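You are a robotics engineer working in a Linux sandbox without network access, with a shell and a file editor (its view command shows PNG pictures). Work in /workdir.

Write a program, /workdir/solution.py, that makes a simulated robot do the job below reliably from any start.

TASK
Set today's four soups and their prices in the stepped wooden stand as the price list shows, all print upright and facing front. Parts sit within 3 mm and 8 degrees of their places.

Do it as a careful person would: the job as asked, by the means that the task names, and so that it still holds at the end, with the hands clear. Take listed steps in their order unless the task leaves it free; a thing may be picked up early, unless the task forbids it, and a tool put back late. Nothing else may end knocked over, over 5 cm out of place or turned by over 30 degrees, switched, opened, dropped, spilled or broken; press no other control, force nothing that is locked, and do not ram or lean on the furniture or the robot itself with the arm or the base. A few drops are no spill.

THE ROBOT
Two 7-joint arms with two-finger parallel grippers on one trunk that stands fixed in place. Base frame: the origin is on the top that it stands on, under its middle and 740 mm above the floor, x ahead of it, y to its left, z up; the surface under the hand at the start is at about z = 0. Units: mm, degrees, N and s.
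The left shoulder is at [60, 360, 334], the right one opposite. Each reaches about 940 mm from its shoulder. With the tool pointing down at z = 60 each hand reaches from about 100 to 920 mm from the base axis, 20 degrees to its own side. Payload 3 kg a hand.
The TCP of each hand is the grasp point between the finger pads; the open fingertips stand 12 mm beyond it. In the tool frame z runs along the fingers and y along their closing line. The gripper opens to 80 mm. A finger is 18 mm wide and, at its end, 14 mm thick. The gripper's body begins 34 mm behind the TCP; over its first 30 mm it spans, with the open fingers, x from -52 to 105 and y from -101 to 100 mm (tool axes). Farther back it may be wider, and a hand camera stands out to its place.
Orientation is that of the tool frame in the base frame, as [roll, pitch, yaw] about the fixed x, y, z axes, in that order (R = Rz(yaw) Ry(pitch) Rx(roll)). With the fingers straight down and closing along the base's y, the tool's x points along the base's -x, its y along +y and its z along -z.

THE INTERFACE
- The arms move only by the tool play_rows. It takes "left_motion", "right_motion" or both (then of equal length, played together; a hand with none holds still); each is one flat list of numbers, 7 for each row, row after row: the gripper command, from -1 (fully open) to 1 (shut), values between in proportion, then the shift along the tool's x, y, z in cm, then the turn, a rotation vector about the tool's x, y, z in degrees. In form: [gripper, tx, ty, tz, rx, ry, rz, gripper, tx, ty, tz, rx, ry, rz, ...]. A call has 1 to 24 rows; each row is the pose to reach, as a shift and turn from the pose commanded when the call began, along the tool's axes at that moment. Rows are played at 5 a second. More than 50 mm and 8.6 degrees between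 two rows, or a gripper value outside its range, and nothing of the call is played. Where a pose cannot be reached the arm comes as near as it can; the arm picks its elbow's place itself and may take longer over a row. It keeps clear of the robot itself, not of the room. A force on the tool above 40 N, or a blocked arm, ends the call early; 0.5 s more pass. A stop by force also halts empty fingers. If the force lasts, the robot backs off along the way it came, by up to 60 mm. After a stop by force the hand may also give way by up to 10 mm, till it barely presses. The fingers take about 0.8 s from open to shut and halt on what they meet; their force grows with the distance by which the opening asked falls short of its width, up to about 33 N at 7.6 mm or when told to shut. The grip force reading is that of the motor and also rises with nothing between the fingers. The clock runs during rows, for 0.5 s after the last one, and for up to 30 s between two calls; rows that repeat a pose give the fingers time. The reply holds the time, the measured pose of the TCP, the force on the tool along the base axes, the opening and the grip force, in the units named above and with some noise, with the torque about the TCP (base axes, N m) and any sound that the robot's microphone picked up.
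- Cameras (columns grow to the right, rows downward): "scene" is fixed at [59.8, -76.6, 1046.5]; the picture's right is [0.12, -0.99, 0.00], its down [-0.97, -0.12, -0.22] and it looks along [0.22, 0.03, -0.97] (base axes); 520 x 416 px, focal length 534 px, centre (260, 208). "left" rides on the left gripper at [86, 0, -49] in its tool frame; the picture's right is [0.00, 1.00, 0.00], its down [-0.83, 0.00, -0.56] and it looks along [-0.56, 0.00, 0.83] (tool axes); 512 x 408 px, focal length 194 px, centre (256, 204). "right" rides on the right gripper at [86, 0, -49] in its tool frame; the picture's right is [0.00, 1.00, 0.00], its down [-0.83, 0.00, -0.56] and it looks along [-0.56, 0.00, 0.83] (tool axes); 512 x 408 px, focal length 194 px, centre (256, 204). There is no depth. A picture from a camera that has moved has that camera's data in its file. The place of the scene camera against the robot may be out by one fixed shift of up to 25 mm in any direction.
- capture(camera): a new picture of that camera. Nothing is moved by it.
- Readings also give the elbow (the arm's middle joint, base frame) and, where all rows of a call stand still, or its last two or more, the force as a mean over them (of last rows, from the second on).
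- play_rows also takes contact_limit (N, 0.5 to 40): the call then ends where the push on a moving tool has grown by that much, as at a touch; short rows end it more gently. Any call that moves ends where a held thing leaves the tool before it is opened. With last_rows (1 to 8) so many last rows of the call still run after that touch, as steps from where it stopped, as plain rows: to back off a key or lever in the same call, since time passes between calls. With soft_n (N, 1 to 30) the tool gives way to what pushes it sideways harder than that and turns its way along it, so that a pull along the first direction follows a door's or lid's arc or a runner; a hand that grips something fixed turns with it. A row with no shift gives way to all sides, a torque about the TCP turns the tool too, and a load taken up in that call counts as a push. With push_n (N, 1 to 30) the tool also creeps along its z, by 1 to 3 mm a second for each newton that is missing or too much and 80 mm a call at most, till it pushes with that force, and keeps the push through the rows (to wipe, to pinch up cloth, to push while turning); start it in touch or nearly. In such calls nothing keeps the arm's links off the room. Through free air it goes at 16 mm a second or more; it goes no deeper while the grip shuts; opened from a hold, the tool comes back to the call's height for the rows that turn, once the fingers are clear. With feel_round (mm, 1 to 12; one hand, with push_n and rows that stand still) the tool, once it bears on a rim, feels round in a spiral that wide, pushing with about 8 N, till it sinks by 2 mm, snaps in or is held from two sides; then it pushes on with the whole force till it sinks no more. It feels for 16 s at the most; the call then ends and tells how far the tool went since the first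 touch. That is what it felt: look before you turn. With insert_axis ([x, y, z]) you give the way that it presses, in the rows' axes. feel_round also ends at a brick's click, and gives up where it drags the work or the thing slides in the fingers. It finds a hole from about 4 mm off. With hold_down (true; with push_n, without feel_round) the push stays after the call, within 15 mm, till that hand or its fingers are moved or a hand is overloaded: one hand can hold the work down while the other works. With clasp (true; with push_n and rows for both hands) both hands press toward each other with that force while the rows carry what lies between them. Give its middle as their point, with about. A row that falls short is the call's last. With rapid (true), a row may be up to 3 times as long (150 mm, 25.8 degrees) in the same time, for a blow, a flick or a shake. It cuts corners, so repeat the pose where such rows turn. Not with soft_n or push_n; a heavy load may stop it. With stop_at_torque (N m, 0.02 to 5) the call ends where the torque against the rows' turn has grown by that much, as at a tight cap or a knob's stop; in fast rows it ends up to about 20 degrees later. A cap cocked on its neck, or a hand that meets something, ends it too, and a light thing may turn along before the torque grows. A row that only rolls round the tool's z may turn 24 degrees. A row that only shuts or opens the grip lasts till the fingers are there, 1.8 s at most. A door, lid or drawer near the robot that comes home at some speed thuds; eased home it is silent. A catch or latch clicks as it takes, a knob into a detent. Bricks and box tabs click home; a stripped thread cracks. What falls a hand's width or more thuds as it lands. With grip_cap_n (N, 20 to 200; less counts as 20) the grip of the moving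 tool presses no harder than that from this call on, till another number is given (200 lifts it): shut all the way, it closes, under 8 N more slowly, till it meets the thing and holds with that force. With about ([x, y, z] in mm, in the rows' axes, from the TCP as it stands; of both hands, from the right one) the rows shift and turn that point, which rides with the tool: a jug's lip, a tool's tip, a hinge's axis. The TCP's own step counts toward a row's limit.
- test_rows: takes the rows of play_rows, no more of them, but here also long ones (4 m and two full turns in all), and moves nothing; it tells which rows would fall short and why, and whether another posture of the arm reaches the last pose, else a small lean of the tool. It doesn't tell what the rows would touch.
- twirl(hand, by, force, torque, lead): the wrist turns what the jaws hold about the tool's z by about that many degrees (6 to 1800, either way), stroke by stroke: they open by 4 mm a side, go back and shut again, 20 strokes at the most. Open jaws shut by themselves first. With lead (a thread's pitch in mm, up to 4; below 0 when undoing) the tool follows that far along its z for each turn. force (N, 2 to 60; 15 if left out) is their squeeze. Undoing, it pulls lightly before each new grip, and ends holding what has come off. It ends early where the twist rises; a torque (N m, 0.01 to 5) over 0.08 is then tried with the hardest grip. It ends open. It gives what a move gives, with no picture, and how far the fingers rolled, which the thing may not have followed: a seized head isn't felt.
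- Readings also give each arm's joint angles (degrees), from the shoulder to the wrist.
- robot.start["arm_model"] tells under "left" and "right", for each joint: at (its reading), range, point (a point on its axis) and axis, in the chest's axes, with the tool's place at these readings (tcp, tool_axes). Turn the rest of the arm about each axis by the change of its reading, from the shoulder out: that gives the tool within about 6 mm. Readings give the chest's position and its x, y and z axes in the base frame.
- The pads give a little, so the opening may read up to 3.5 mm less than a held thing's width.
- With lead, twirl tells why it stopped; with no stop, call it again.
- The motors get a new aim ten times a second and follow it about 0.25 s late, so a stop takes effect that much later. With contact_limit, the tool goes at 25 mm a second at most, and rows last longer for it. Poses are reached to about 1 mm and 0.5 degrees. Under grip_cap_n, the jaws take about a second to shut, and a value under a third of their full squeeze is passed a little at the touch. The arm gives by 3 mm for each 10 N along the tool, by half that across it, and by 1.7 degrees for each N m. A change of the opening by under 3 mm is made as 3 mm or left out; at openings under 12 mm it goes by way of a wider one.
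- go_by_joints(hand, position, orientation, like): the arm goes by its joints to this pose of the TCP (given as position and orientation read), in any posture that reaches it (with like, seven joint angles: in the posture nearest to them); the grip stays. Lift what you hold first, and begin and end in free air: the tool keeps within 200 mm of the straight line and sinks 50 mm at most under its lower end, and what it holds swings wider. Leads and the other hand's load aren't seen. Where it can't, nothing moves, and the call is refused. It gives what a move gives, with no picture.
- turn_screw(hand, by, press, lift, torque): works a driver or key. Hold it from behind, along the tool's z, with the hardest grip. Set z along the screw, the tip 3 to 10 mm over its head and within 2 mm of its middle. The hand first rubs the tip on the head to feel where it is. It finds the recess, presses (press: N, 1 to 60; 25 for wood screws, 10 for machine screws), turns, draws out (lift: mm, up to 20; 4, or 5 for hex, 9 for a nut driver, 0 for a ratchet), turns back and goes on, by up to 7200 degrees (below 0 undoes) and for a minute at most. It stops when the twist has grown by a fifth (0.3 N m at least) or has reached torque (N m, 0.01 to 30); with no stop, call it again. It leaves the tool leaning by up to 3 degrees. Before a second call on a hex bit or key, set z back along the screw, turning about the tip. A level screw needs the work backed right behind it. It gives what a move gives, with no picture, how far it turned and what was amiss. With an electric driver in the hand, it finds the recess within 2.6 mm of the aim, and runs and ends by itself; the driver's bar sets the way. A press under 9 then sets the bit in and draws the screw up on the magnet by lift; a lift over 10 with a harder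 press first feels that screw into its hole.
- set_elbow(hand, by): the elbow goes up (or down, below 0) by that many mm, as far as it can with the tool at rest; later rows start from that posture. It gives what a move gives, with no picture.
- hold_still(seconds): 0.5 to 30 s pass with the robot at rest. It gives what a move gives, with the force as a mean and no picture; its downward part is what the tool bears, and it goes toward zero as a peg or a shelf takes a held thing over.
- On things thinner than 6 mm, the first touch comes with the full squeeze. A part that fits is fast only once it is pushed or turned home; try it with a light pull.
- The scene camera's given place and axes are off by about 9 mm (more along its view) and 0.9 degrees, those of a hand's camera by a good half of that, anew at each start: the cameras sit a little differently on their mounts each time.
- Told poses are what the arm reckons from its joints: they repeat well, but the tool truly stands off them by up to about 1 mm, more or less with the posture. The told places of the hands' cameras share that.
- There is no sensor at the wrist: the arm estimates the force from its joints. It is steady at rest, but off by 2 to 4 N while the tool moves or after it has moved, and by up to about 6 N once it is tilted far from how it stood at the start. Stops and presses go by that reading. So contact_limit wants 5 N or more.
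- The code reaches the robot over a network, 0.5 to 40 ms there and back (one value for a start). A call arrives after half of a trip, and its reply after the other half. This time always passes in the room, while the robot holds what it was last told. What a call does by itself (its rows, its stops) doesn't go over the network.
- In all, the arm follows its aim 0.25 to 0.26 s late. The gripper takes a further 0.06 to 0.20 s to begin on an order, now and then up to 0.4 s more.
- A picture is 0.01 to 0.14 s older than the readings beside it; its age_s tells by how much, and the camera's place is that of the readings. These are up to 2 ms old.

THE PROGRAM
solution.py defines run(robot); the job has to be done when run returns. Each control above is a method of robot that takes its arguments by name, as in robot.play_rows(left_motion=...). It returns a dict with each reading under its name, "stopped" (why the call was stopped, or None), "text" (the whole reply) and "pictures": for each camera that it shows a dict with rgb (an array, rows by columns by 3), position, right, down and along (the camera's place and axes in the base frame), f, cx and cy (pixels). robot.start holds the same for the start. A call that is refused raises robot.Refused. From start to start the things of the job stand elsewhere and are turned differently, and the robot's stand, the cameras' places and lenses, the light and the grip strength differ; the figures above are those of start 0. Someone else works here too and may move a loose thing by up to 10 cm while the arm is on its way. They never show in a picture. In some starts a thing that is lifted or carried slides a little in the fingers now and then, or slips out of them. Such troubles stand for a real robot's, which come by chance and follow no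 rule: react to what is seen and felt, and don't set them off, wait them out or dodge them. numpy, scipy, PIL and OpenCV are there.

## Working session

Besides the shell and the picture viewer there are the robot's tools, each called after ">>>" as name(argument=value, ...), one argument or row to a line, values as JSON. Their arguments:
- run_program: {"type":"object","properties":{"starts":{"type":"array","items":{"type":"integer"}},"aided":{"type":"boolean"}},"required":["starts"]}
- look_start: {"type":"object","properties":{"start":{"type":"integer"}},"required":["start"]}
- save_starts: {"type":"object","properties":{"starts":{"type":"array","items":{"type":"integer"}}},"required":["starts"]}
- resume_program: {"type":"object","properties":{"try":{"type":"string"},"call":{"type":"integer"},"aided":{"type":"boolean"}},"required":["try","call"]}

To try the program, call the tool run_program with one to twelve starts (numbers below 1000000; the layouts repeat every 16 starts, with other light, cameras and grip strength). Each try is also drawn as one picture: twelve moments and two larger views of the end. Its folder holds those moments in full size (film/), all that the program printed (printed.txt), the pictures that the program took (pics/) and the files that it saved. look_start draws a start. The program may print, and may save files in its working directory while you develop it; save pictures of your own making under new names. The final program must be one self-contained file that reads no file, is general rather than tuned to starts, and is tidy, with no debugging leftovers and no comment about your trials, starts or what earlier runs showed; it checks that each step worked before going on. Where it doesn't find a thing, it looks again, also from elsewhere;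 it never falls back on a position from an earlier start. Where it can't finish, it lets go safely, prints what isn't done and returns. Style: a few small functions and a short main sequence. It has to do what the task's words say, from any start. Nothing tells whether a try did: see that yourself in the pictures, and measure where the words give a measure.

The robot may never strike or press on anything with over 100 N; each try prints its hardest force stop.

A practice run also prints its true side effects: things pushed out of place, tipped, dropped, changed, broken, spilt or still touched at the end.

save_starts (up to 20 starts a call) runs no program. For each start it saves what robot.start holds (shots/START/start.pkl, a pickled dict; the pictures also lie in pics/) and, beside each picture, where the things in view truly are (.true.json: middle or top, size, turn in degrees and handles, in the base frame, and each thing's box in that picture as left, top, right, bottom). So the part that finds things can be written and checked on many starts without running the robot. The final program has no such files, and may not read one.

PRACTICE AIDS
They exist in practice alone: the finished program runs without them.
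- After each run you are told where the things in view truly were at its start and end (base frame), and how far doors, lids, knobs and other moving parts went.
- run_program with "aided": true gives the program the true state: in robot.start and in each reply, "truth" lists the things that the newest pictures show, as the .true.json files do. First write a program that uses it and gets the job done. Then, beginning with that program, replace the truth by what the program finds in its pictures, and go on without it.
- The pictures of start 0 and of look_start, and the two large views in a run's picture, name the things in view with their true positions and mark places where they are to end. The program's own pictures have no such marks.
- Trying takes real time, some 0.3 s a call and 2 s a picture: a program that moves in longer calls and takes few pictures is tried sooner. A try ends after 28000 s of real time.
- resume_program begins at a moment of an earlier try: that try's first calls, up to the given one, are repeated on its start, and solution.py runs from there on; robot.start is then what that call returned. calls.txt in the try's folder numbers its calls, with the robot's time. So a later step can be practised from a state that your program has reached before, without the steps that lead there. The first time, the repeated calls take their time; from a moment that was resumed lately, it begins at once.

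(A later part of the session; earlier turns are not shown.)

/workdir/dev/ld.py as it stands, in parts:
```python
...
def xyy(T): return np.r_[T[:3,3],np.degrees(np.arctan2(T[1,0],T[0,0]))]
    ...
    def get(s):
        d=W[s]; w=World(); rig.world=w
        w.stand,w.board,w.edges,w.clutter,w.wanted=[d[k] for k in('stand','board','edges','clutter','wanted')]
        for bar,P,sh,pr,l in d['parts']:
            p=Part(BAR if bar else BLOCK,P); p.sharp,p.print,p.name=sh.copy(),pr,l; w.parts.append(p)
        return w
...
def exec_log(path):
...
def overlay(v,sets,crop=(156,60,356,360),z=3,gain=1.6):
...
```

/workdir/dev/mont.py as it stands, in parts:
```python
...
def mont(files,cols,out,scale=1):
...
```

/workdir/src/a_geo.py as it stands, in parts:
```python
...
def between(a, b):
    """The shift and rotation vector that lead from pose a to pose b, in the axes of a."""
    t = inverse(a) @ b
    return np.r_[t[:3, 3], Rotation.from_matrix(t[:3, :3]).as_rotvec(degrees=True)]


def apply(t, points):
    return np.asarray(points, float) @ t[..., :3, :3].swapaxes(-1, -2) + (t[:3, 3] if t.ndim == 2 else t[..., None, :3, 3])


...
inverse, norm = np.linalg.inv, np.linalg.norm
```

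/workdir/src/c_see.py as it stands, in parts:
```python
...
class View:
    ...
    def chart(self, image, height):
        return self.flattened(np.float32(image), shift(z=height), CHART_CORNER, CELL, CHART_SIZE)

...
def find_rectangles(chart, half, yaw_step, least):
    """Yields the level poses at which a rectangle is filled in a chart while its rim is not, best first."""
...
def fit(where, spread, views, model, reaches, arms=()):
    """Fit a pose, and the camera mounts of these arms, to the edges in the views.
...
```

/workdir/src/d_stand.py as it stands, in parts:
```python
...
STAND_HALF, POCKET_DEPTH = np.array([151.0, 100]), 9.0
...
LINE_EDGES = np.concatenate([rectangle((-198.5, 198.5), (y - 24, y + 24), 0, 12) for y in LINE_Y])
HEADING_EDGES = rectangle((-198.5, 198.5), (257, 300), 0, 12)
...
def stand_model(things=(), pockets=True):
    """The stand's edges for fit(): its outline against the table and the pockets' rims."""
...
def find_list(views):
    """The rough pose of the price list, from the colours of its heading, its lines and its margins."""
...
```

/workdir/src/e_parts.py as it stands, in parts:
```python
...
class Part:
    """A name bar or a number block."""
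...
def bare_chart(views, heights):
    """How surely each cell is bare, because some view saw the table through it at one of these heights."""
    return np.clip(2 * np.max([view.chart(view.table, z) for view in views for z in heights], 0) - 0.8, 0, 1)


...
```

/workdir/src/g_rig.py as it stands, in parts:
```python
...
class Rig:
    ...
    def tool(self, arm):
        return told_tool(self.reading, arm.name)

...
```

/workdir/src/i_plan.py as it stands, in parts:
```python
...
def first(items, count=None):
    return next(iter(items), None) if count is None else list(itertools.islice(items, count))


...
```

View /workdir/start0/pics/000_scene.png

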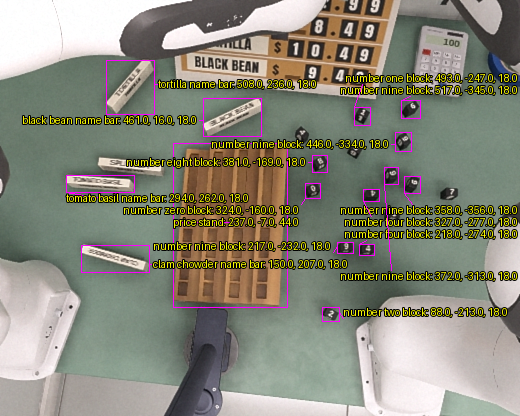

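```bash
cd /workdir && for s in 9 12 6; do echo "== $s"; cut -c1-190 runs/025_start$s/notes.txt | head -24; done
```

```text
== 9
  69  13 !!Trouble the stand was not seen clearly [232.0, -360.0, 976.0] [102.0, 222.0, 474.0] ['run', 'run', 'get_bearings', 'find_furniture', 'calibrate']
 180  29 !!Trouble the price list could not be read [416.0, 16.0, 306.0] [234.0, 360.0, 975.0] ['run', 'run', 'get_bearings', 'find_furniture', 'study_list']
 281  45 !!Trouble the price list could not be read [501.0, -9.0, 351.0] [233.0, 360.0, 975.0] ['run', 'run', 'get_bearings', 'find_furniture', 'study_list']
 375  61 !!Trouble the price list could not be read [232.0, -360.0, 976.0] [504.0, -26.0, 317.0] ['run', 'run', 'get_bearings', 'find_furniture', 'study_list']
 480  77 !!Trouble the price list could not be read [500.0, -9.0, 351.0] [234.0, 360.0, 975.0] ['run', 'run', 'get_bearings', 'find_furniture', 'study_list']
 578  93 !!Trouble the price list could not be read [500.0, -8.0, 351.0] [232.0, 360.0, 976.0] ['run', 'run', 'get_bearings', 'find_furniture', 'study_list']
 674 109 !!Trouble the price list could not be read [501.0, -8.0, 351.0] [232.0, 360.0, 976.0] ['run', 'run', 'get_bearings', 'find_furniture', 'study_list']
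 774 125 !!Trouble the price list could not be read [501.0, -8.0, 351.0] [233.0, 360.0, 975.0] ['run', 'run', 'get_bearings', 'find_furniture', 'study_list']
 969 148 !!NoWay go_by_joints was refused: it found no way there; nothing moved [233.0, -360.0, 975.0] [475.0, -40.0, 622.0] ['look', 'travel', 'hop', 'hop', 'call']
 971 148 !!NoWay go_by_joints was refused: it found no way there; nothing moved [233.0, -360.0, 975.0] [173.0, -80.0, 553.0] ['read_parts', 'look', 'travel', 'hop', 'call']
 972 148 !!NoWay go_by_joints was refused: it found no way there; nothing moved [233.0, -360.0, 975.0] [105.0, -85.0, 569.0] ['read_parts', 'look', 'travel', 'hop', 'call']
 973 148 !!NoWay go_by_joints was refused: it found no way there; nothing moved [233.0, -360.0, 975.0] [26.0, -109.0, 532.0] ['read_parts', 'look', 'travel', 'hop', 'call']
1157 169 !!NoWay no free way for the left arm [233.0, -359.0, 975.0] [126.0, 1.0, 134.0] ['survey', 'read_parts', 'look', 'travel', 'route']
1236 175 !!NoWay go_by_joints was refused: it found no way there; nothing moved [233.0, -359.0, 975.0] [-165.0, 113.0, 500.0] ['travel', 'hop', 'hop', 'hop', 'call']
1236 175 !!NoWay go_by_joints was refused: it found no way there; nothing moved [233.0, -359.0, 975.0] [-165.0, 113.0, 500.0] ['rest', 'travel', 'hop', 'hop', 'call']
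1236 175 !!NoWay go_by_joints was refused: it found no way there; nothing moved [233.0, -359.0, 975.0] [-165.0, 113.0, 500.0] ['travel', 'rest', 'travel', 'hop', 'call']
1236 175 !!NoWay go_by_joints was refused: it found no way there; nothing moved [233.0, -359.0, 975.0] [-165.0, 113.0, 500.0] ['rest', 'travel', 'hop', 'hop', 'call']
1246 176 survey parts 21 matched 18 of 18 clutter 37 unread 1 lying cpu 246
1246 176 relay right [209.9, 204.9, 18.0] [425.0, -315.0, 18.0] 497.77 12.3
1289 177 take 1.0 [0.3, 0.2, 0.0] [76.0, 6.0, 2.0, 141.0, -36.0, 34.0, -159.0]
1300 178 gripped 1.0 [0.5, 0.5, 0.4, -0.1, 0.3, -0.1] [0.1, 0.4, -0.3, 0.3, 0.1, 0.1]
1310 179 held 0.96 [-1.5, 0.1, -0.2, -0.0, 0.1, 0.0]
1316 179 set [-0.7, 0.2, 1.7]
1319 179 stands False [-0.0, -0.0, -0.0, -0.0, -0.0, 0.0]
== 12
  81  14 !!Trouble the stand was not seen clearly [232.0, -360.0, 975.0] [243.0, -67.0, 488.0] ['run', 'run', 'get_bearings', 'find_furniture', 'calibrate']
 173  31 !!Trouble the price list could not be read [461.0, 206.0, 332.0] [232.0, 360.0, 975.0] ['run', 'run', 'get_bearings', 'find_furniture', 'study_list']
 246  45 !!Trouble the stand was not seen clearly [232.0, -360.0, 976.0] [542.0, -93.0, 325.0] ['run', 'run', 'get_bearings', 'find_furniture', 'calibrate']
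 338  60 !!Trouble the stand was not seen clearly [232.0, -360.0, 976.0] [401.0, -7.0, 508.0] ['run', 'run', 'get_bearings', 'find_furniture', 'calibrate']
 383  66 !!Trouble the stand was not seen clearly [446.0, -195.0, 370.0] [232.0, 360.0, 975.0] ['run', 'run', 'get_bearings', 'find_furniture', 'calibrate']
 467  80 !!Trouble the stand was not seen clearly [232.0, -360.0, 976.0] [440.0, 179.0, 324.0] ['run', 'run', 'get_bearings', 'find_furniture', 'calibrate']
 685 105 !!NoWay go_by_joints was refused: it found no way there; nothing moved [232.0, -360.0, 974.0] [551.0, 30.0, 649.0] ['look', 'travel', 'hop', 'hop', 'call']
 686 105 !!NoWay go_by_joints was refused: it found no way there; nothing moved [232.0, -360.0, 975.0] [479.0, 62.0, 708.0] ['read_parts', 'look', 'travel', 'hop', 'call']
 688 105 !!NoWay go_by_joints was refused: it found no way there; nothing moved [232.0, -360.0, 975.0] [474.0, 60.0, 538.0] ['read_parts', 'look', 'travel', 'hop', 'call']
 689 105 !!NoWay go_by_joints was refused: it found no way there; nothing moved [232.0, -360.0, 974.0] [512.0, 106.0, 502.0] ['read_parts', 'look', 'travel', 'hop', 'call']
 911 131 survey parts 21 matched 18 of 18 clutter 39 unread 0 lying cpu 162
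 911 131 relay right [478.1, -80.9, 18.0] [495.0, -420.0, 18.0] 133.89 6.04
 947 132 take 0.9 [0.9, -0.1, 0.2] [21.0, 12.0, 12.0, 129.0, 4.0, 49.0, 27.0]
 955 133 gripped 0.52 [0.0, -1.4, -1.9, -1.4, -0.0, -0.0] [-0.2, 0.8, -0.0, -0.2, -0.3, 0.0]
 960 134 held 0.76 [0.0, -1.0, -0.3, 0.2, -0.0, -0.0]
 965 134 !!Trouble a part slipped out of the fingers [495.0, -420.0, 50.0] [232.0, 360.0, 975.0] ['relay', 'set_down', 'lower', 'slide', 'call']
1095 148 !!NoWay no free way for the right arm [598.0, -440.0, 87.0] [232.0, 360.0, 975.0] ['survey', 'read_parts', 'look', 'travel', 'route']
1095 148 survey parts 21 matched 18 of 18 clutter 39 unread 0 lying cpu 224
1095 148 == (0, 2) right [405.9, -188.8] 78.36 0.99
1124 149 take 0.8 [0.4, -1.4, -3.8] [19.0, -7.0, 8.0, 159.0, 3.0, 28.0, -57.0]
1132 150 gripped 0.96 [0.0, -1.3, -1.2, -2.6, -0.0, -0.0] [-1.2, -0.1, -0.1, -0.1, -0.1, 0.2]
1138 151 held 0.85 [0.0, 0.9, 1.3, 3.2, -0.0, -0.0]
1138 151 aim 0.81 [2.1, -0.1, 0.0]
1143 152 held 0.85 [0.0, -0.6, -0.6, 4.3, -0.0, -0.0]
== 6
  83  14 !!Trouble the stand was not seen clearly [232.0, -360.0, 976.0] [335.0, 203.0, 449.0] ['run', 'run', 'get_bearings', 'find_furniture', 'calibrate']
 117  20 !!Trouble the stand was not seen clearly [232.0, -360.0, 975.0] [446.0, 195.0, 370.0] ['run', 'run', 'get_bearings', 'find_furniture', 'calibrate']
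 432  55 !!NoWay no free way for the left arm [232.0, -360.0, 974.0] [230.0, -207.0, 96.0] ['survey', 'read_parts', 'look', 'travel', 'route']
 432  55 !!NoWay no free way for the left arm [232.0, -360.0, 974.0] [230.0, -207.0, 96.0] ['survey', 'read_parts', 'look', 'travel', 'route']
 505  61 survey parts 21 matched 18 of 18 clutter 38 unread 0 lying cpu 102
 505  61 == (0, 0) left [185.7, 512.7] 338.38 0.97
 547  62 take 1.0 [-0.1, 0.7, 0.4] [-55.0, -20.0, -4.0, 166.0, 5.0, 57.0, 11.0]
 555  63 gripped 1.0 [-0.1, -0.0, -0.7, 0.0, -0.9, 0.2] [-0.9, -0.1, 0.2, 0.2, -0.0, 0.0]
 562  64 held 0.93 [0.4, 0.1, -0.1, -0.0, -0.0, 0.1]
 562  64 aim 0.85 [-0.1, 0.0, 0.2]
 568  65 held 0.92 [5.0, 0.0, 0.7, -0.0, -0.8, -0.0]
 568  65 aim 0.69 [-0.0, -0.2, -0.2]
 570  65 insert [-0.5, -0.4, 8.2, -0.3, 0.3, 0.1] [-0.6, -0.6, 0.0]
 573  65 felt [-1.0, 0.2, -0.1, -0.1, 0.1, -0.4] stopped in row 4 (left hand): it sank and bears again, or is held from two sides
 577  66 seated 1.0 [-0.6, 0.3, -0.4, -0.1, 0.7, -0.4]
 577  66 == (0, 4) right [71.3, 164.3] 420.9 1.0
 591  67 take 0.86 [-0.0, 0.3, -4.8] [17.0, 19.0, 61.0, 139.0, 14.0, 35.0, 75.0]
 601  68 gripped 0.83 [-0.0, -1.2, -1.7, 0.1, 0.0, 0.0] [-0.3, -0.0, 0.2, -0.0, 0.1, 0.1]
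 613  69 held 0.65 [-0.0, 0.1, -0.4, -0.8, 0.0, 0.0]
 613  69 aim 0.86 [0.1, -0.3, -0.1]
 618  70 held 0.72 [-0.0, 1.7, 0.1, 6.7, 0.0, 0.0]
 618  70 aim 0.9 [-0.7, 0.2, -0.2]
 620  70 insert [0.3, 0.1, -0.1, 0.0, -0.2, 0.1] [-1.0, 2.4, 1.4]
 625  71 seated 0.62 [-0.1, 0.2, -0.1, 0.1, -0.4, 0.0]
```

```bash
cd /workdir && cat > dev/t60.py <<'EOF'
from ld import *
s=sys.argv[1]; n0,n=int(sys.argv[2]),int(sys.argv[3])
d,rig,w,view=exec_log(f'/workdir/runs/025_start{s}')
for a in rig.arms: print(a.name, between(np.eye(4),a.mount_error)); a.mount_error=np.eye(4)
V=[view(i) for i in range(n0,n)]
print([ (a.name,a.red_gain) for a in rig.arms])
tr=[t for sh in d['shots'][n0:n] for t in sh['truth'] if 'stand' in t['name']]
print([(t.get('middle') or t.get('centre'), t.get('turn') or t.get('yaw')) for t in tr][::3])
st=d['shots'][n-1]['stand']; print('rough',xyy(st))
for pockets, reaches in ((False, [12, 8, 5, 3]), (True, [2, 2, 2])):
    st, share = fit(st, [20, 20, 0, 0, 0, 5], V, stand_model(pockets=pockets), reaches, rig.arms); print(xyy(st),share)
for a in rig.arms: print(a.name, between(np.eye(4),a.mount_error))
ims=[]
for v in V[-8:]:
    sets=[(apply(st,e[:,0]),c) for (im,e,l),c in zip(stand_model()(v,st),[(0,0,255),(255,0,0)])]
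    print(v.arm.name, fit(st,[3,3,0,0,0,1],[v],stand_model(),[3,2])[1])
    ims.append(overlay(v,sets,(0,0,512,408),1,1.0))
cv2.imwrite('/workdir/pics/t60.png',mont(ims,3))
EOF
cd dev && python t60.py 12 0 14; sed -n 1,20p mont.py
```

```text
right [-1.42 -2.99 -0.57  0.27  0.15  0.01]
left [ 0.78 -1.72 -2.08  0.17 -0.3   0.28]
[('right', 0.9846330285072327), ('left', 1.0524128675460815)]
[([341.0, 69.0, 44.0], -89.0), ([341.0, 69.0, 44.0], -89.0), ([341.0, 69.0, 44.0], -89.0), ([341.0, 69.0, 44.0], -89.0), ([341.0, 69.0, 44.0], -89.0)]
rough [342.26  17.47  -0.    -3.44]
[332.55  14.99  -0.    -1.38] 0.15877251501000667
[331.81  15.86   0.    -2.14] 0.10513078470824949
right [ 2.42 -2.98  5.91  0.16  0.08 -0.74]
left [-1.81 -5.97 -0.13 -0.11  0.04  0.78]
right 0.1291248206599713
right 0.1369472182596291
right 0.11158798283261803
right 0.1492109038737446
left 0.09169054441260745
left 0.11908177905308465
left 0.11095100864553314
left 0.09169054441260745
import cv2,numpy as np,sys
def mont(files,cols,out,scale=1):
    ims=[cv2.imread(f) if isinstance(f,str) else f for f in files]
    h=max(i.shape[0] for i in ims);w=max(i.shape[1] for i in ims)
    rows=(len(ims)+cols-1)//cols
    M=np.zeros((rows*h,cols*w,3),np.uint8)
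    for k,i in enumerate(ims):
        if i.ndim==2: i=cv2.cvtColor(i,cv2.COLOR_GRAY2BGR)
        M[k//cols*h:k//cols*h+i.shape[0],k%cols*w:k%cols*w+i.shape[1]]=i
    if scale!=1: M=cv2.resize(M,None,fx=scale,fy=scale,interpolation=cv2.INTER_CUBIC if scale>1 else cv2.INTER_AREA)
    cv2.imwrite(out,M)
if __name__=='__main__':
    mont(sys.argv[4:],int(sys.argv[2]),sys.argv[1],float(sys.argv[3]))Traceback (most recent call last):
  File "/workdir/dev/t60.py", line 18, in <module>
    cv2.imwrite('/workdir/pics/t60.png',mont(ims,3))
                                        ~~~~^^^^^^^
TypeError: mont() missing 1 required positional argument: 'out'
```

```bash
cd /workdir && cat > dev/t61.py <<'EOF'
from ld import *
ims=[]
for s,n in ((12,7),(9,7),(6,7)):
    d,rig,w,view=exec_log(f'/workdir/runs/025_start{s}')
    for a in rig.arms: a.mount_error=np.eye(4)
    n=[i for i,sh in enumerate(d['shots']) if sh['stand'] is not None][0]
    V=[view(i) for i in range(n)]
    wood = sum(view.chart(view.green < -0.8, 20) for view in V)
    wood /= sum(view.chart(view.grey > 0, 20) for view in V) + 1e-3
    bare=bare_chart(V,(3,13))
    c=np.minimum(2 * wood, 1 - bare)
    print(s,n,[(xyy(r),round(float(sc),2)) for r,sc in first(find_rectangles(c, STAND_HALF, 4, 0.2),3)], xyy(d['stand']))
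    ims+=[np.uint8(255*np.clip(x,0,1).T[::-1,::-1])[:,100:700] for x in (wood,c)]
    if s==12: mont([v.raw[...,::-1] for v in V],4,'/workdir/pics/t61b.png',0.7)
mont(ims,2,'/workdir/pics/t61.png',0.7)
EOF
cd dev && python t61.py
```

```text
12 6 [(array([350.,  10.,   0., 176.]), 0.51), (array([318., 128.,   0.,   0.]), 0.49), (array([706., -68.,   0.,  88.]), 0.47)] [341.11  68.62  -0.   -88.98]
9 5 [(array([316., 274.,   0.,   0.]), 0.53), (array([316., 148.,   0.,   0.]), 0.5), (array([648., 140.,   0.,  88.]), 0.43)] [362.14 207.64   0.    90.01]
6 6 [(array([316., 260.,   0.,   0.]), 0.52), (array([576., 142.,   0.,  88.]), 0.5), (array([316., 144.,   0.,   0.]), 0.49)] [337.23 200.73  -0.   -90.39]
```

View /workdir/pics/t61.png

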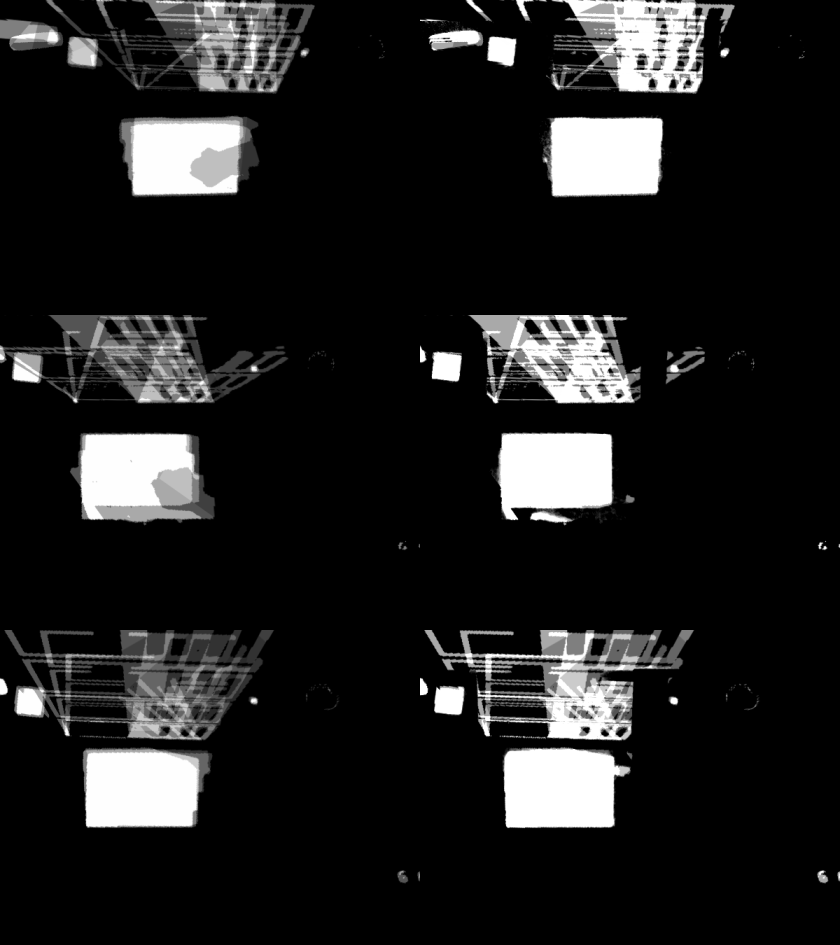

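View /workdir/pics/t61b.png

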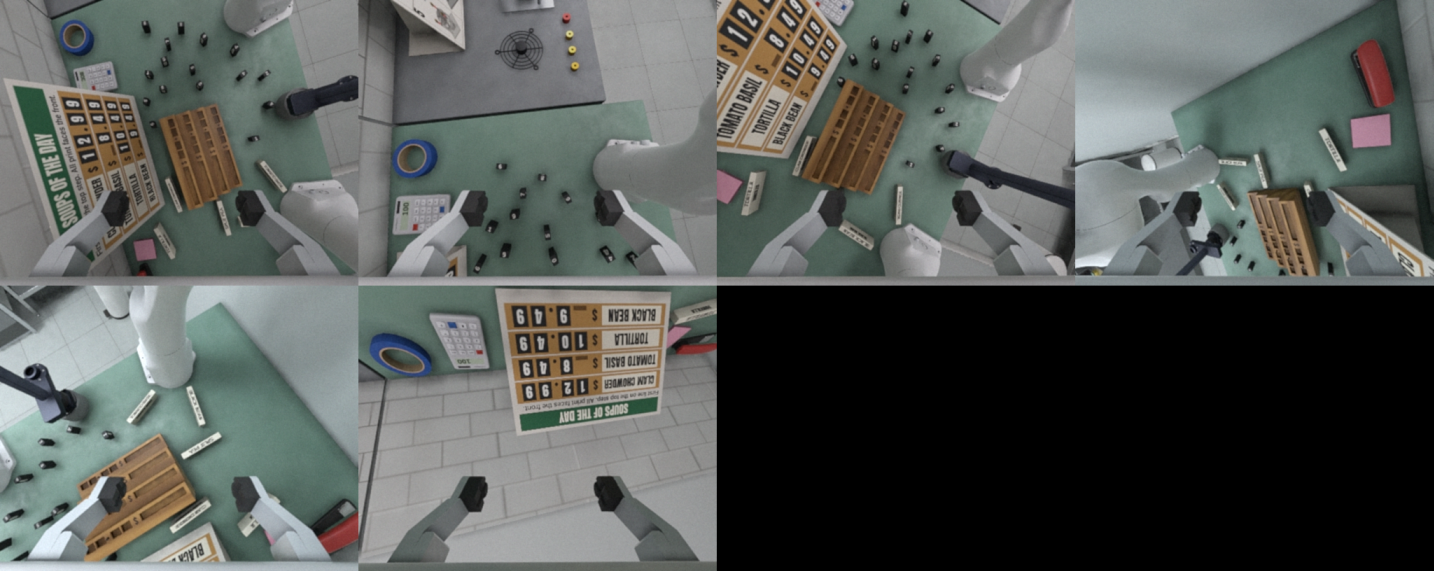

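```bash
cd /workdir && cat > dev/t62.py <<'EOF'
from ld import *
d,rig,w,view=exec_log(f'/workdir/runs/025_start9')
print(xyy(d['board']),d['board'][:3,3])
print([t for sh in d['shots'][:10] for t in sh['truth'] if 'list' in t['name']][:1])
ims=[]
for n0,n in ((13,29),(29,45)):
    V=[view(i) for i in range(n0,n)]
    b0=find_list(V); print(b0[:3,3],xyy(b0))
    for v in V[-3:]:
        board, share = fit(b0, [20, 15, 20, 2, 5, 3], [v], list_model, [12, 8, 5, 3, 2, 2]); print(between(d['board'],board),share)
        ims.append(overlay(v,[(apply(b,e[:,0]),c) for b,c in ((b0,(255,0,0)),(board,(0,0,255))) for e in (LINE_EDGES,HEADING_EDGES)],(0,0,512,408),1,1.0))
mont(ims,3,'/workdir/pics/t62.png')
EOF
cd dev && python t62.py | cut -c1-300
```

```text
[535.13 187.49  -3.02 -89.85] [535.13 187.49  -3.02]
[]
[540. 190.   0.] [540. 190.   0. -90.]
[ 2.64  0.72  0.46  0.06  0.26 -0.17] 0.583554376657825
[ 1.02  1.29  0.95 -0.11  0.23  0.14] 0.4921875
[ 0.45  1.19  1.63 -0.55 -0.09 -0.  ] 0.526595744680851
[540. 190.   0.] [540. 190.   0. -90.]
[ 3.33  0.12 -1.43  0.15 -0.06  0.05] 0.3828125
[1.08 0.97 0.8  0.01 0.21 0.2 ] 0.5104166666666666
[-0.04  0.01  0.08 -0.14  0.14 -0.1 ] 0.6484375
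```

View /workdir/pics/t62.png

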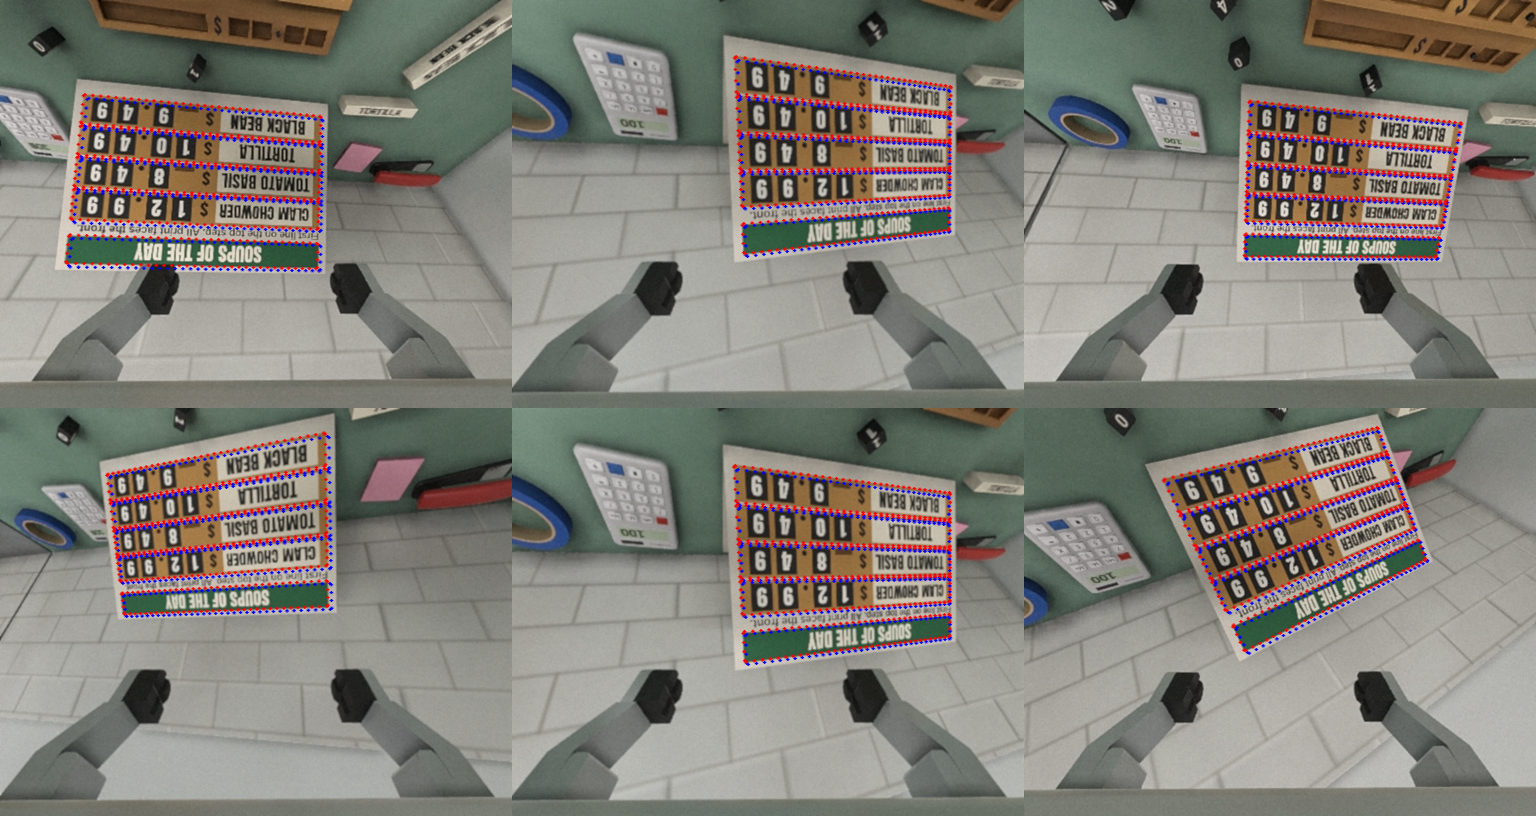

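```bash
cd /workdir && grep -h -A1 " stands " runs/025_start*/notes.txt | grep stands | cut -c1-100 | awk '{print $4}' | sort | uniq -c; for s in 0 3 6 8 10 14; do echo "== $s"; grep -B2 "did not close" runs/025_start$s/notes.txt | cut -c1-170; done
```

```text
     27 False
== 0
 772  72 relay left [88.6, -212.5, 18.0] [215.0, -350.0, 18.0] 302.55 50.85
 820  73 take 0.52 [0.4, 2.2, 5.9] [86.0, 11.0, 1.0, 140.0, -48.0, 9.0, 62.0]
 832  73 !!Trouble the fingers did not close on the part [233.0, -360.0, 975.0] [91.0, -215.0, 35.0] ['run', 'fill_stand', 'advance', 'relay', 'take']
== 3
 331  44 relay right [503.6, 155.9, 18.0] [180.0, 140.0, 18.0] 168.24 23.88
 367  45 take 0.77 [-0.1, 0.1, 1.6] [40.0, 38.0, 8.0, 87.0, 5.0, 62.0, 48.0]
 376  45 !!Trouble the fingers did not close on the part [503.0, 156.0, 36.0] [234.0, 360.0, 975.0] ['run', 'fill_stand', 'advance', 'relay', 'take']
== 6
1279 141 relay right [437.8, -24.7, 18.0] [425.0, -140.0, 18.0] 122.53 11.09
1285 142 take 0.86 [-0.7, 0.1, 4.0] [39.0, 10.0, 3.0, 136.0, -0.0, 34.0, -23.0]
1294 142 !!Trouble the fingers did not close on the part [438.0, -25.0, 28.0] [232.0, 360.0, 975.0] ['fill_stand', 'advance', 'relay', 'take']
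== 8
 511  47 relay left [236.9, -323.2, 18.0] [250.0, -315.0, 18.0] 297.72 27.02
 539  48 take 0.71 [0.4, 0.4, 10.6] [66.0, 50.0, 6.0, 68.0, 1.0, 73.0, -155.0]
 551  48 !!Trouble the fingers did not close on the part [232.0, -360.0, 975.0] [238.0, -324.0, 28.0] ['fill_stand', 'advance', 'relay', 'take']
== 10
 516  46 relay right [239.0, 0.3, 18.0] [180.0, -35.0, 18.0] 190.22 28.62
 556  47 take 0.86 [-0.2, -0.0, -3.7] [120.0, -10.0, -58.0, 157.0, -42.0, 28.0, 95.0]
 564  47 !!Trouble the fingers did not close on the part [240.0, 0.0, 28.0] [232.0, 360.0, 976.0] ['run', 'fill_stand', 'advance', 'relay', 'take']
--
 668  61 relay left [237.9, 0.4, 18.0] [180.0, -35.0, 18.0] 181.27 30.59
 696  62 take 0.96 [0.1, 1.6, -1.9] [101.0, -7.0, -38.0, 157.0, -34.0, 28.0, 96.0]
 705  62 !!Trouble the fingers did not close on the part [232.0, -360.0, 975.0] [239.0, -2.0, 28.0] ['run', 'fill_stand', 'advance', 'relay', 'take']
--
 954  80 relay left [238.3, -1.8, 18.0] [180.0, 35.0, 18.0] 155.02 27.84
 991  81 take 0.91 [0.1, -0.8, -4.0] [65.0, -3.0, 4.0, 154.0, -43.0, 36.0, -57.0]
 999  81 !!Trouble the fingers did not close on the part [232.0, -359.0, 975.0] [239.0, -0.0, 27.0] ['run', 'fill_stand', 'advance', 'relay', 'take']
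--
1646 143 relay left [192.7, -280.2, 18.0] [215.0, -315.0, 18.0] 348.94 27.66
1653 144 take 0.98 [-1.3, -0.9, 1.9] [60.0, 36.0, 14.0, 95.0, 3.0, 56.0, -118.0]
1664 144 !!Trouble the fingers did not close on the part [232.0, -360.0, 975.0] [192.0, -279.0, 28.0] ['fill_stand', 'advance', 'relay', 'take']
== 14
 376  43 relay right [130.1, -453.0, 18.0] [215.0, -420.0, 18.0] 373.28 50.08
 414  44 take 0.92 [-1.0, 0.8, 4.4] [-46.0, -12.0, -7.0, 168.0, -2.0, 82.0, 1.0]
 422  44 !!Trouble the fingers did not close on the part [132.0, -452.0, 35.0] [233.0, 360.0, 975.0] ['run', 'fill_stand', 'advance', 'relay', 'take']
```

```bash
cd /workdir && for s in 0 1 2 3 6 8 9 10 12 14; do echo "== $s"; grep " stands " runs/025_start$s/notes.txt | cut -c1-100; done
```

```text
== 0
 550  50 stands False [0.0, 0.0, -0.0, -0.0, -0.0, -0.0]
 690  63 stands False [0.0, 0.0, -0.0, -0.0, 0.0, -0.0]
== 1
 701  73 stands False [-0.0, 0.0, -0.0, -0.0, -0.0, -0.0]
1353 137 stands False [0.0, 0.0, -0.0, 0.0, -0.0, 0.0]
1476 149 stands False [0.0, 0.0, -0.0, -0.0, 0.0, -0.0]
== 2
 598  64 stands False [-0.0, -0.0, -0.0, 0.0, 0.0, 0.0]
 886  92 stands False [0.0, -10.0, 0.0, 90.0, 0.0, 0.0]
1071 107 stands False [-0.0, 0.3, -1.3, 13.0, 0.0, 0.0]
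== 3
 502  57 stands False [0.0, -0.0, -0.0, -0.0, 0.0, -0.0]
1259 142 stands False [-44.5, -0.0, -0.0, -127.3, -0.0, -127.3]
1606 168 stands False [0.0, -0.0, -0.0, 0.0, 0.0, 0.0]
== 6
 934 103 stands False [0.0, 0.0, -0.0, 0.0, 0.0, -0.0]
1911 202 stands False [-2.2, 0.0, -0.5, -0.0, -103.0, -0.0]
2084 216 stands False [-0.5, -0.0, -2.2, -0.0, 13.0, 0.0]
2237 229 stands False [0.0, 0.0, -0.0, -0.0, -0.0, -0.0]
== 8
 810  67 stands False [0.0, 0.0, -0.0, 0.0, -0.0, -0.0]
== 9
1319 179 stands False [-0.0, -0.0, -0.0, -0.0, -0.0, 0.0]
1556 195 stands False [0.0, 0.0, -0.0, 0.0, -0.0, 0.0]
== 10
1205  96 stands False [-0.0, 0.0, -0.0, 0.0, -0.0, -0.0]
1824 156 stands False [0.0, 0.0, -0.0, 0.0, -0.0, 0.0]
== 12
1354 176 stands False [0.0, 0.0, -0.0, -0.0, -0.0, 0.0]
1517 193 stands False [-0.0, 0.0, -0.0, -0.0, -0.0, -0.0]
== 14
 618  60 stands False [0.0, 0.0, -0.0, 0.0, -0.0, 0.0]
 846  82 stands False [0.0, 0.0, -0.0, -0.0, -0.0, 0.0]
1191 113 stands False [0.0, 0.0, -0.0, 0.0, -0.0, -0.0]
1362 128 stands False [0.0, 0.0, -0.0, 0.0, -0.0, 0.0]
1537 143 stands False [0.0, 0.0, -0.0, 0.0, -0.0, -0.0]
```

```bash
cd /workdir && head -c 1500 runs/025_start10/calls.txt; echo; grep -n " 56[0-9]\.\| 55[5-9]\." runs/025_start10/calls.txt | cut -c1-330 | head -14
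```

```text
1 2.0 s play_rows
2 4.2 s go_by_joints
3 7.0 s go_by_joints
4 8.1 s hold_still
5 8.1 s capture
6 9.7 s go_by_joints
7 10.8 s hold_still
8 10.8 s capture
9 13.8 s go_by_joints
10 14.8 s hold_still
11 14.8 s capture
12 16.8 s go_by_joints
13 19.2 s go_by_joints
14 22.3 s go_by_joints
15 23.3 s hold_still
16 23.3 s capture
17 27.1 s go_by_joints
18 30.0 s go_by_joints
19 32.1 s go_by_joints
20 33.1 s hold_still
21 33.2 s capture
22 36.8 s go_by_joints
23 37.9 s hold_still
24 37.9 s capture
25 40.1 s go_by_joints
26 41.1 s hold_still
27 41.1 s capture
28 44.3 s go_by_joints
29 45.3 s hold_still
30 45.4 s capture
31 47.9 s go_by_joints
32 48.9 s hold_still
33 48.9 s capture
34 52.1 s go_by_joints
35 54.4 s go_by_joints
36 56.1 s go_by_joints
37 58.4 s go_by_joints
38 59.4 s hold_still
39 59.5 s capture
40 63.0 s go_by_joints
41 64.0 s hold_still
42 64.0 s capture
43 65.8 s go_by_joints
44 66.8 s hold_still
45 66.8 s capture
46 72.3 s go_by_joints
47 73.3 s hold_still
48 73.3 s capture
49 78.5 s go_by_joints
50 79.5 s hold_still
51 79.5 s capture
52 102.9 s go_by_joints
53 103.9 s hold_still
54 103.9 s capture
55 106.1 s go_by_joints
56 108.1 s go_by_joints
57 109.7 s go_by_joints
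58 112.0 s go_by_joints
59 113.0 s hold_still
60 113.0 s capture
61 118.0 s go_by_joints
62 119.0 s hold_still
63 119.0 s capture
64 125.2 s go_by_joints
65 128.0 s go_by_joints
66 129.9 s go_by_joints
67 131.7 s go_by_joints
68 132.8 s hold_still
69 132.8 s capture
70 135.4 s go_by_joints
71 139.1 s go_b
236:236 555.2 s go_by_joints
237:237 556.2 s hold_still
238:238 556.2 s capture
239:239 556.3 s test_rows
240:240 561.8 s play_rows
241:241 563.1 s play_rows
242:242 564.4 s play_rows
243:243 566.8 s play_rows
```

```bash
cd /workdir && cat > dev/t63.py <<'EOF'
from ld import *
ims=[]
for s,i in ((10,46),(3,44),(6,141),(8,47),(14,43),(0,72),(10,143),(10,80)):
    d,rig,w,view=exec_log(f'/workdir/runs/025_start{s}')
    v=view(i); T=v.tool
    # where the tool would be
    parts=v.s['contents']; near=min(parts,key=lambda b:norm(b[0][:2,3]-T[:2,3]))
    print(s,i,'opening',v.s['opening'],'tool',T[:3,3],'z axis',T[:3,2],'y',T[:3,1],'part',xyy(near[0]),'part y',near[0][:3,1], 'skew',np.degrees(np.arccos(abs(T[:3,1]@near[0][:3,1]))).round())
    tr=min([t for t in v.s['truth'] if 'centre' in t],key=lambda t:norm(np.array(t['centre'][:2])-near[0][:2,3])); print('    ',tr['name'],tr['centre'],tr['yaw'])
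    p=Part(near[1],near[0])
    ims.append(overlay(v,[(apply(p.pose,np.concatenate(p.edges)[::2,0]),(0,0,255))],(156,30,356,290),2))
mont(ims,4,'/workdir/pics/t63.png')
EOF
cd dev && python t63.py | cut -c1-300
```

```text
10 46 opening 44 tool [238.9   0.5 153.1] z axis [ 0.21  0.02 -0.98] y [-0.07  1.    0.  ] part [ 238.99    0.29   18.   -131.2 ] part y [ 0.75 -0.66  0.  ] skew 45.0
     number eight block [238.0, 1.0, 18.0] -132.0
3 44 opening 42 tool [503.7 155.9 159.8] z axis [-0.21  0.01 -0.98] y [ 0.05  1.   -0.  ] part [503.62 155.92  18.   -33.14] part y [0.55 0.84 0.  ] skew 30.0
     price stand [359.0, 139.0, 44.0] -95.0
6 141 opening 42 tool [438.3 -24.8 153. ] z axis [-0.  0. -1.] y [-0.91  0.42  0.  ] part [ 437.85  -24.71   18.   -145.02] part y [ 0.57 -0.82  0.  ] skew 30.0Traceback (most recent call last):
  File "/workdir/dev/t63.py", line 9, in <module>
    tr=min([t for t in v.s['truth'] if 'centre' in t],key=lambda t:norm(np.array(t['centre'][:2])-near[0][:2,3])); print('    ',tr['name'],tr['centre'],tr['yaw'])
ValueError: min() iterable argument is empty
```

View /workdir/pics/t63.png

```text
The path /workdir/pics/t63.png does not exist. Please provide a valid path.
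```

```bash
cd /workdir && for s in 0 1 2 3 6 8 9 10 12 14; do echo "== $s lifts $(grep -c ' gripped ' runs/025_start$s/notes.txt)"; grep -E " gripped |slipped" runs/025_start$s/notes.txt | grep -B1 slipped | grep -v '^--' | awk '{if ($3=="gripped") t=$1; else {printf "  dt=%d ", $1-t; print substr($0,53,150)}}' | sed "s/\.0//g; s/'//g"; done
```

```text
== 0 lifts 3
  dt=2  [358, -355, 153] [232, 360, 975] [take, __exit__, visit, slide, call]
== 1 lifts 22
  dt=1  [201, 100, 82] [232, 360, 976] [take, __exit__, visit, slide, call]
== 2 lifts 14
  dt=2  [390, -559, 134] [232, 360, 975] [take, __exit__, visit, slide, call]
== 3 lifts 17
  dt=3  [158, 221, 82] [234, 359, 975] [take, __exit__, visit, slide, call]
  dt=4  [156, 240, 82] [232, 360, 975] [__enter__, visit, travel, hop, call]
  dt=3  [157, 222, 84] [232, 360, 975] [take, __exit__, visit, slide, call]
  dt=3  [170, 227, 88] [232, 360, 975] [take, __exit__, visit, slide, call]
  dt=3  [156, 221, 85] [232, 359, 976] [take, __exit__, visit, slide, call]
== 6 lifts 21
  dt=2  [393, 6, 89] [232, 360, 975] [take, __exit__, visit, slide, call]
  dt=8  [234, -359, 975] [392, 2, 171] [advance, insert, travel, hop, call]
  dt=5  [389, -105, 153] [232, 359, 975] [__enter__, visit, travel, hop, call]
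== 8 lifts 10
== 9 lifts 2
== 10 lifts 11
== 12 lifts 8
  dt=10  [495, -420, 50] [232, 360, 975] [relay, set_down, lower, slide, call]
== 14 lifts 7
  dt=9  [232, -360, 976] [234, -193, 95] [insert, insert, lower, slide, call]
```

```bash
cd /workdir && grep -vE "held|aim|cannot go|refused" runs/025_start3/notes.txt | sed "s/\.0\b//g; s/'//g" | cut -c1-175 | sed -n '8,200p' | awk 'NR>=30' | head -70
```

```text
 796  91 == (1, 4) right [203.7, 2.1] 45.07 1
 808  92 take 0.88 [-0.6, -0.3, 0.1] [61, -7, 7, 158, 2, 28, -167]
 816  93 gripped 0.81 [-1.1, -0.1, -0.4, -0, -11.2, -0] [0, 0.4, -0.2, 0.2, -0, 0.2]
 845  97 drop over False (1, 4) [38.4, -43, 162.4] 93 97
 845  97 == (1, 3) right [179.4, 139.7] 51.33 0.99
 849  98 take 0.43 [-1.4, 4.9, -1.5] [76, 11, 0, 135, 0, 35, -132]
 849  98 !!Trouble a part is no longer where it was [179, 140, 153] [233, 360, 975] [run, run, fill_stand, advance, take]
 939 109 survey parts 16 matched 12 of 12 clutter 40 unread 2 lying [214.1, 154.2, 8, 0, -1, 0] cpu 261
 939 109 == (1, 3) right [169.2, 139.9] 144.44 0.99
 961 110 take 0.86 [0, 1.1, 0.1] [74, 10, 4, 135, -1, 35, -31]
 969 111 gripped 0.84 [-0, 2.7, -2.1, -7.6, 0, -0] [-0.7, -0.2, -0.2, 0.1, 0.1, -0.1]
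 990 115 drop above False (1, 3) [97.7, -32.4, 133] 111 115
 990 115 == (1, 2) right [391.3, -180.9] 89.13 0.99
 996 116 take 1 [-0.5, -0.5, -2.5] [27, -9, 2, 160, 1, 28, 22]
1004 117 gripped 0.8 [-1.4, -0.1, -1.4, -0, 1, -0] [-0.1, 0.2, -0.5, -0.1, -0.1, 0.4]
1030 121 drop over False (1, 2) [-25.3, 7, 143.9] 117 121
1030 121 == (1, 1) right [399.2, -240.6] 51.36 1
1035 122 take 1 [-0.2, -0.1, -3.5] [20, -12, -0, 163, -0, 28, -24]
1043 123 gripped 0.77 [-2.2, -0.1, -1.6, -0, 1.2, -0] [0.3, 0.1, -0.1, 0.3, -0, 0]
1068 127 drop above False (1, 1) [25.1, -32.8, 118.5] 123 127
1068 127 relay right [175.7, 293.6, 18] [180, -105, 18] 242.75 24.64
1079 128 take 1 [0.5, 0.1, -0.1] [65, 15, 15, 140, 1, 2, -10]
1090 129 gripped 0.75 [-4.3, -0.2, -0.7, 0, -0.1, 0] [0.6, -0.2, 0.1, -0, 0, -0]
1093 129 !!Trouble a part slipped out of the fingers [158, 221, 82] [234, 359, 975] [take, __exit__, visit, slide, call]
1171 138 !!NoWay no free way for the left arm [232, -359, 974] [292, 245, 162] [survey, read_parts, look, travel, route]
1186 139 survey parts 13 matched 9 of 9 clutter 39 unread 2 lying [213.9, 154.4, 8, 0, -1, 0] cpu 339
1186 139 relay right [213.9, 154.4, 8] [425, -350, 62.5] 148.75 62.89
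1231 140 take 1 [0.2, 0, -0] [66, 13, 7, 138, -1, 17, -5]
1239 141 gripped 0.92 [-0.8, -0, -0.2, 0, -0.1, 0.3] [-0.3, -0.4, 0.6, -0, 0.1, 0.2]
1255 142 set [0.6, 0.1, -0.2]
1259 142 stands False [-44.5, -0, -0, -127.3, -0, -127.3]
1259 142 !!Trouble a part did not stay where it was set down [426, -343, 188] [232, 360, 976] [fill_stand, advance, relay, set_down]
1377 152 survey parts 13 matched 9 of 9 clutter 40 unread 2 lying [424.6, -350.3, 62.5, -1, -0, 0] cpu 403
1377 152 relay right [160.2, 298, 18] [180, -105, 18] 191.22 22.64
1415 153 take 0.93 [0.5, 0.2, 0] [66, 15, 14, 140, 1, 1, -9]
1426 154 gripped 0.6 [-2.3, -0, -1.7, -0, -2.3, -0] [0.3, 0.2, 0.2, 0, 0.1, 0.1]
1430 154 !!Trouble a part slipped out of the fingers [156, 240, 82] [232, 360, 975] [__enter__, visit, travel, hop, call]
1530 165 survey parts 13 matched 9 of 9 clutter 38 unread 2 lying [424.8, -349.9, 62.5, -1, -0, 0] cpu 460
1530 165 relay right [424.8, -349.9, 62.5] [425, -385, 18] 166.68 119.05
1571 166 take 0.92 [0, 0.3, -0] [3, 18, -2, 111, 10, 108, -171]
1582 167 gripped 0.52 [-0.2, -0.3, 0.2, 0.1, 1.3, -0.2] [-0.1, 0.3, -0.5, 0.2, 0.2, 0.3]
1601 168 set [0, 0.4, 0.2]
1606 168 stands False [0, -0, -0, 0, 0, 0]
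1606 168 !!Trouble a part did not stay where it was set down [510, -344, 143] [231, 360, 975] [fill_stand, advance, relay, set_down]
1725 180 survey parts 13 matched 9 of 9 clutter 38 unread 1 lying cpu 515
1725 180 relay right [159.7, 297.6, 18] [180, -105, 18] 195.66 22.42
1768 181 take 0.9 [0.3, 0.2, 0.1] [67, 15, 13, 140, 1, 2, -9]
1779 182 gripped 0.72 [-1.4, -0.1, -0.1, 0, -0.3, 0] [-0.3, 0.2, 0.3, 0, -0.2, -0.2]
1782 182 !!Trouble a part slipped out of the fingers [157, 222, 84] [232, 360, 975] [take, __exit__, visit, slide, call]
1875 192 survey parts 13 matched 9 of 9 clutter 38 unread 1 lying cpu 570
1875 192 relay right [159.3, 297.5, 18] [180, -105, 18] 331.92 25.64
1920 193 take 0.84 [0.2, 0.4, 0.1] [80, 23, -16, 131, -67, -18, -128]
1931 194 gripped 1 [-0.4, 0.4, -1.3, -0.1, 0, -0.2] [-0.2, -0.4, -0.4, -0.3, -0.1, 0.1]
1934 194 !!Trouble a part slipped out of the fingers [170, 227, 88] [232, 360, 975] [take, __exit__, visit, slide, call]
2021 204 survey parts 13 matched 9 of 9 clutter 39 unread 1 lying cpu 622
2021 204 relay right [160.1, 297.3, 18] [180, -105, 18] 188.42 22.47
2062 205 take 0.99 [0.7, -0.2, 0] [67, 15, 12, 140, 1, 1, -9]
2074 206 gripped 0.65 [-1.5, -0.1, -1.3, 0, -0.3, 0.1] [-0.4, 0.1, -0.8, 0.2, -0.1, -0.1]
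2077 206 !!Trouble a part slipped out of the fingers [156, 221, 85] [232, 359, 976] [take, __exit__, visit, slide, call]
```

```bash
cd /workdir && cat > dev/t64.py <<'EOF'
from ld import *
d,rig,w,view=exec_log(f'/workdir/runs/025_start3')
ims=[]
for i in (127,128,152,153,192,193):
    v=view(i); print(i,v.arm.name,v.tool[:3,3],v.tool[:3,2],v.tool[:3,0],v.s['opening'],[(t['name'],t['centre']) for t in v.s['truth'] if norm(np.array(t['centre'][:2])-(165,295))<90])
    ims.append(overlay(v,[],(0,0,512,408),1,1.2))
mont(ims,3,'/workdir/pics/t64.png')
EOF
cd dev && python t64.py | cut -c1-300; cut -c1-200 ../runs/025_start3/printed.txt | tail -5
```

```text
127 right [159.4 191.8 153.3] [ 0.02  0.41 -0.91] [-0.05 -0.91 -0.41] 37 [('tomato basil name bar', [176.0, 294.0, 18.0])]
128 right [157.8 241.   28.4] [ 0.02  0.41 -0.91] [-0.05 -0.91 -0.41] 16 [('tomato basil name bar', [160.0, 299.0, 18.0])]
152 right [157.2 193.2 153.4] [ 0.02  0.41 -0.91] [-0.05 -0.91 -0.41] 32 [('tomato basil name bar', [160.0, 298.0, 18.0])]
153 right [157.5 242.5  27.4] [ 0.02  0.41 -0.91] [-0.05 -0.91 -0.41] 16 [('tomato basil name bar', [160.0, 298.0, 18.0])]
192 right [190.7 207.5 153.5] [ 0.04  0.57 -0.82] [0.06 0.81 0.58] 32 [('tomato basil name bar', [159.0, 298.0, 18.0])]
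193 right [156.2 242.8  28.3] [ 0.03  0.58 -0.82] [0.06 0.82 0.58] 16 [('tomato basil name bar', [159.0, 298.0, 18.0])]
Looking again: a part slipped out of the fingers
Looking again: a part slipped out of the fingers
Looking again: a part slipped out of the fingers
Empty: [(2, 0), (2, 2), (2, 3), (2, 4), (3, 0), (3, 1), (3, 2), (3, 3), (3, 4)]
real 3052 cpu 628 pics 206
```

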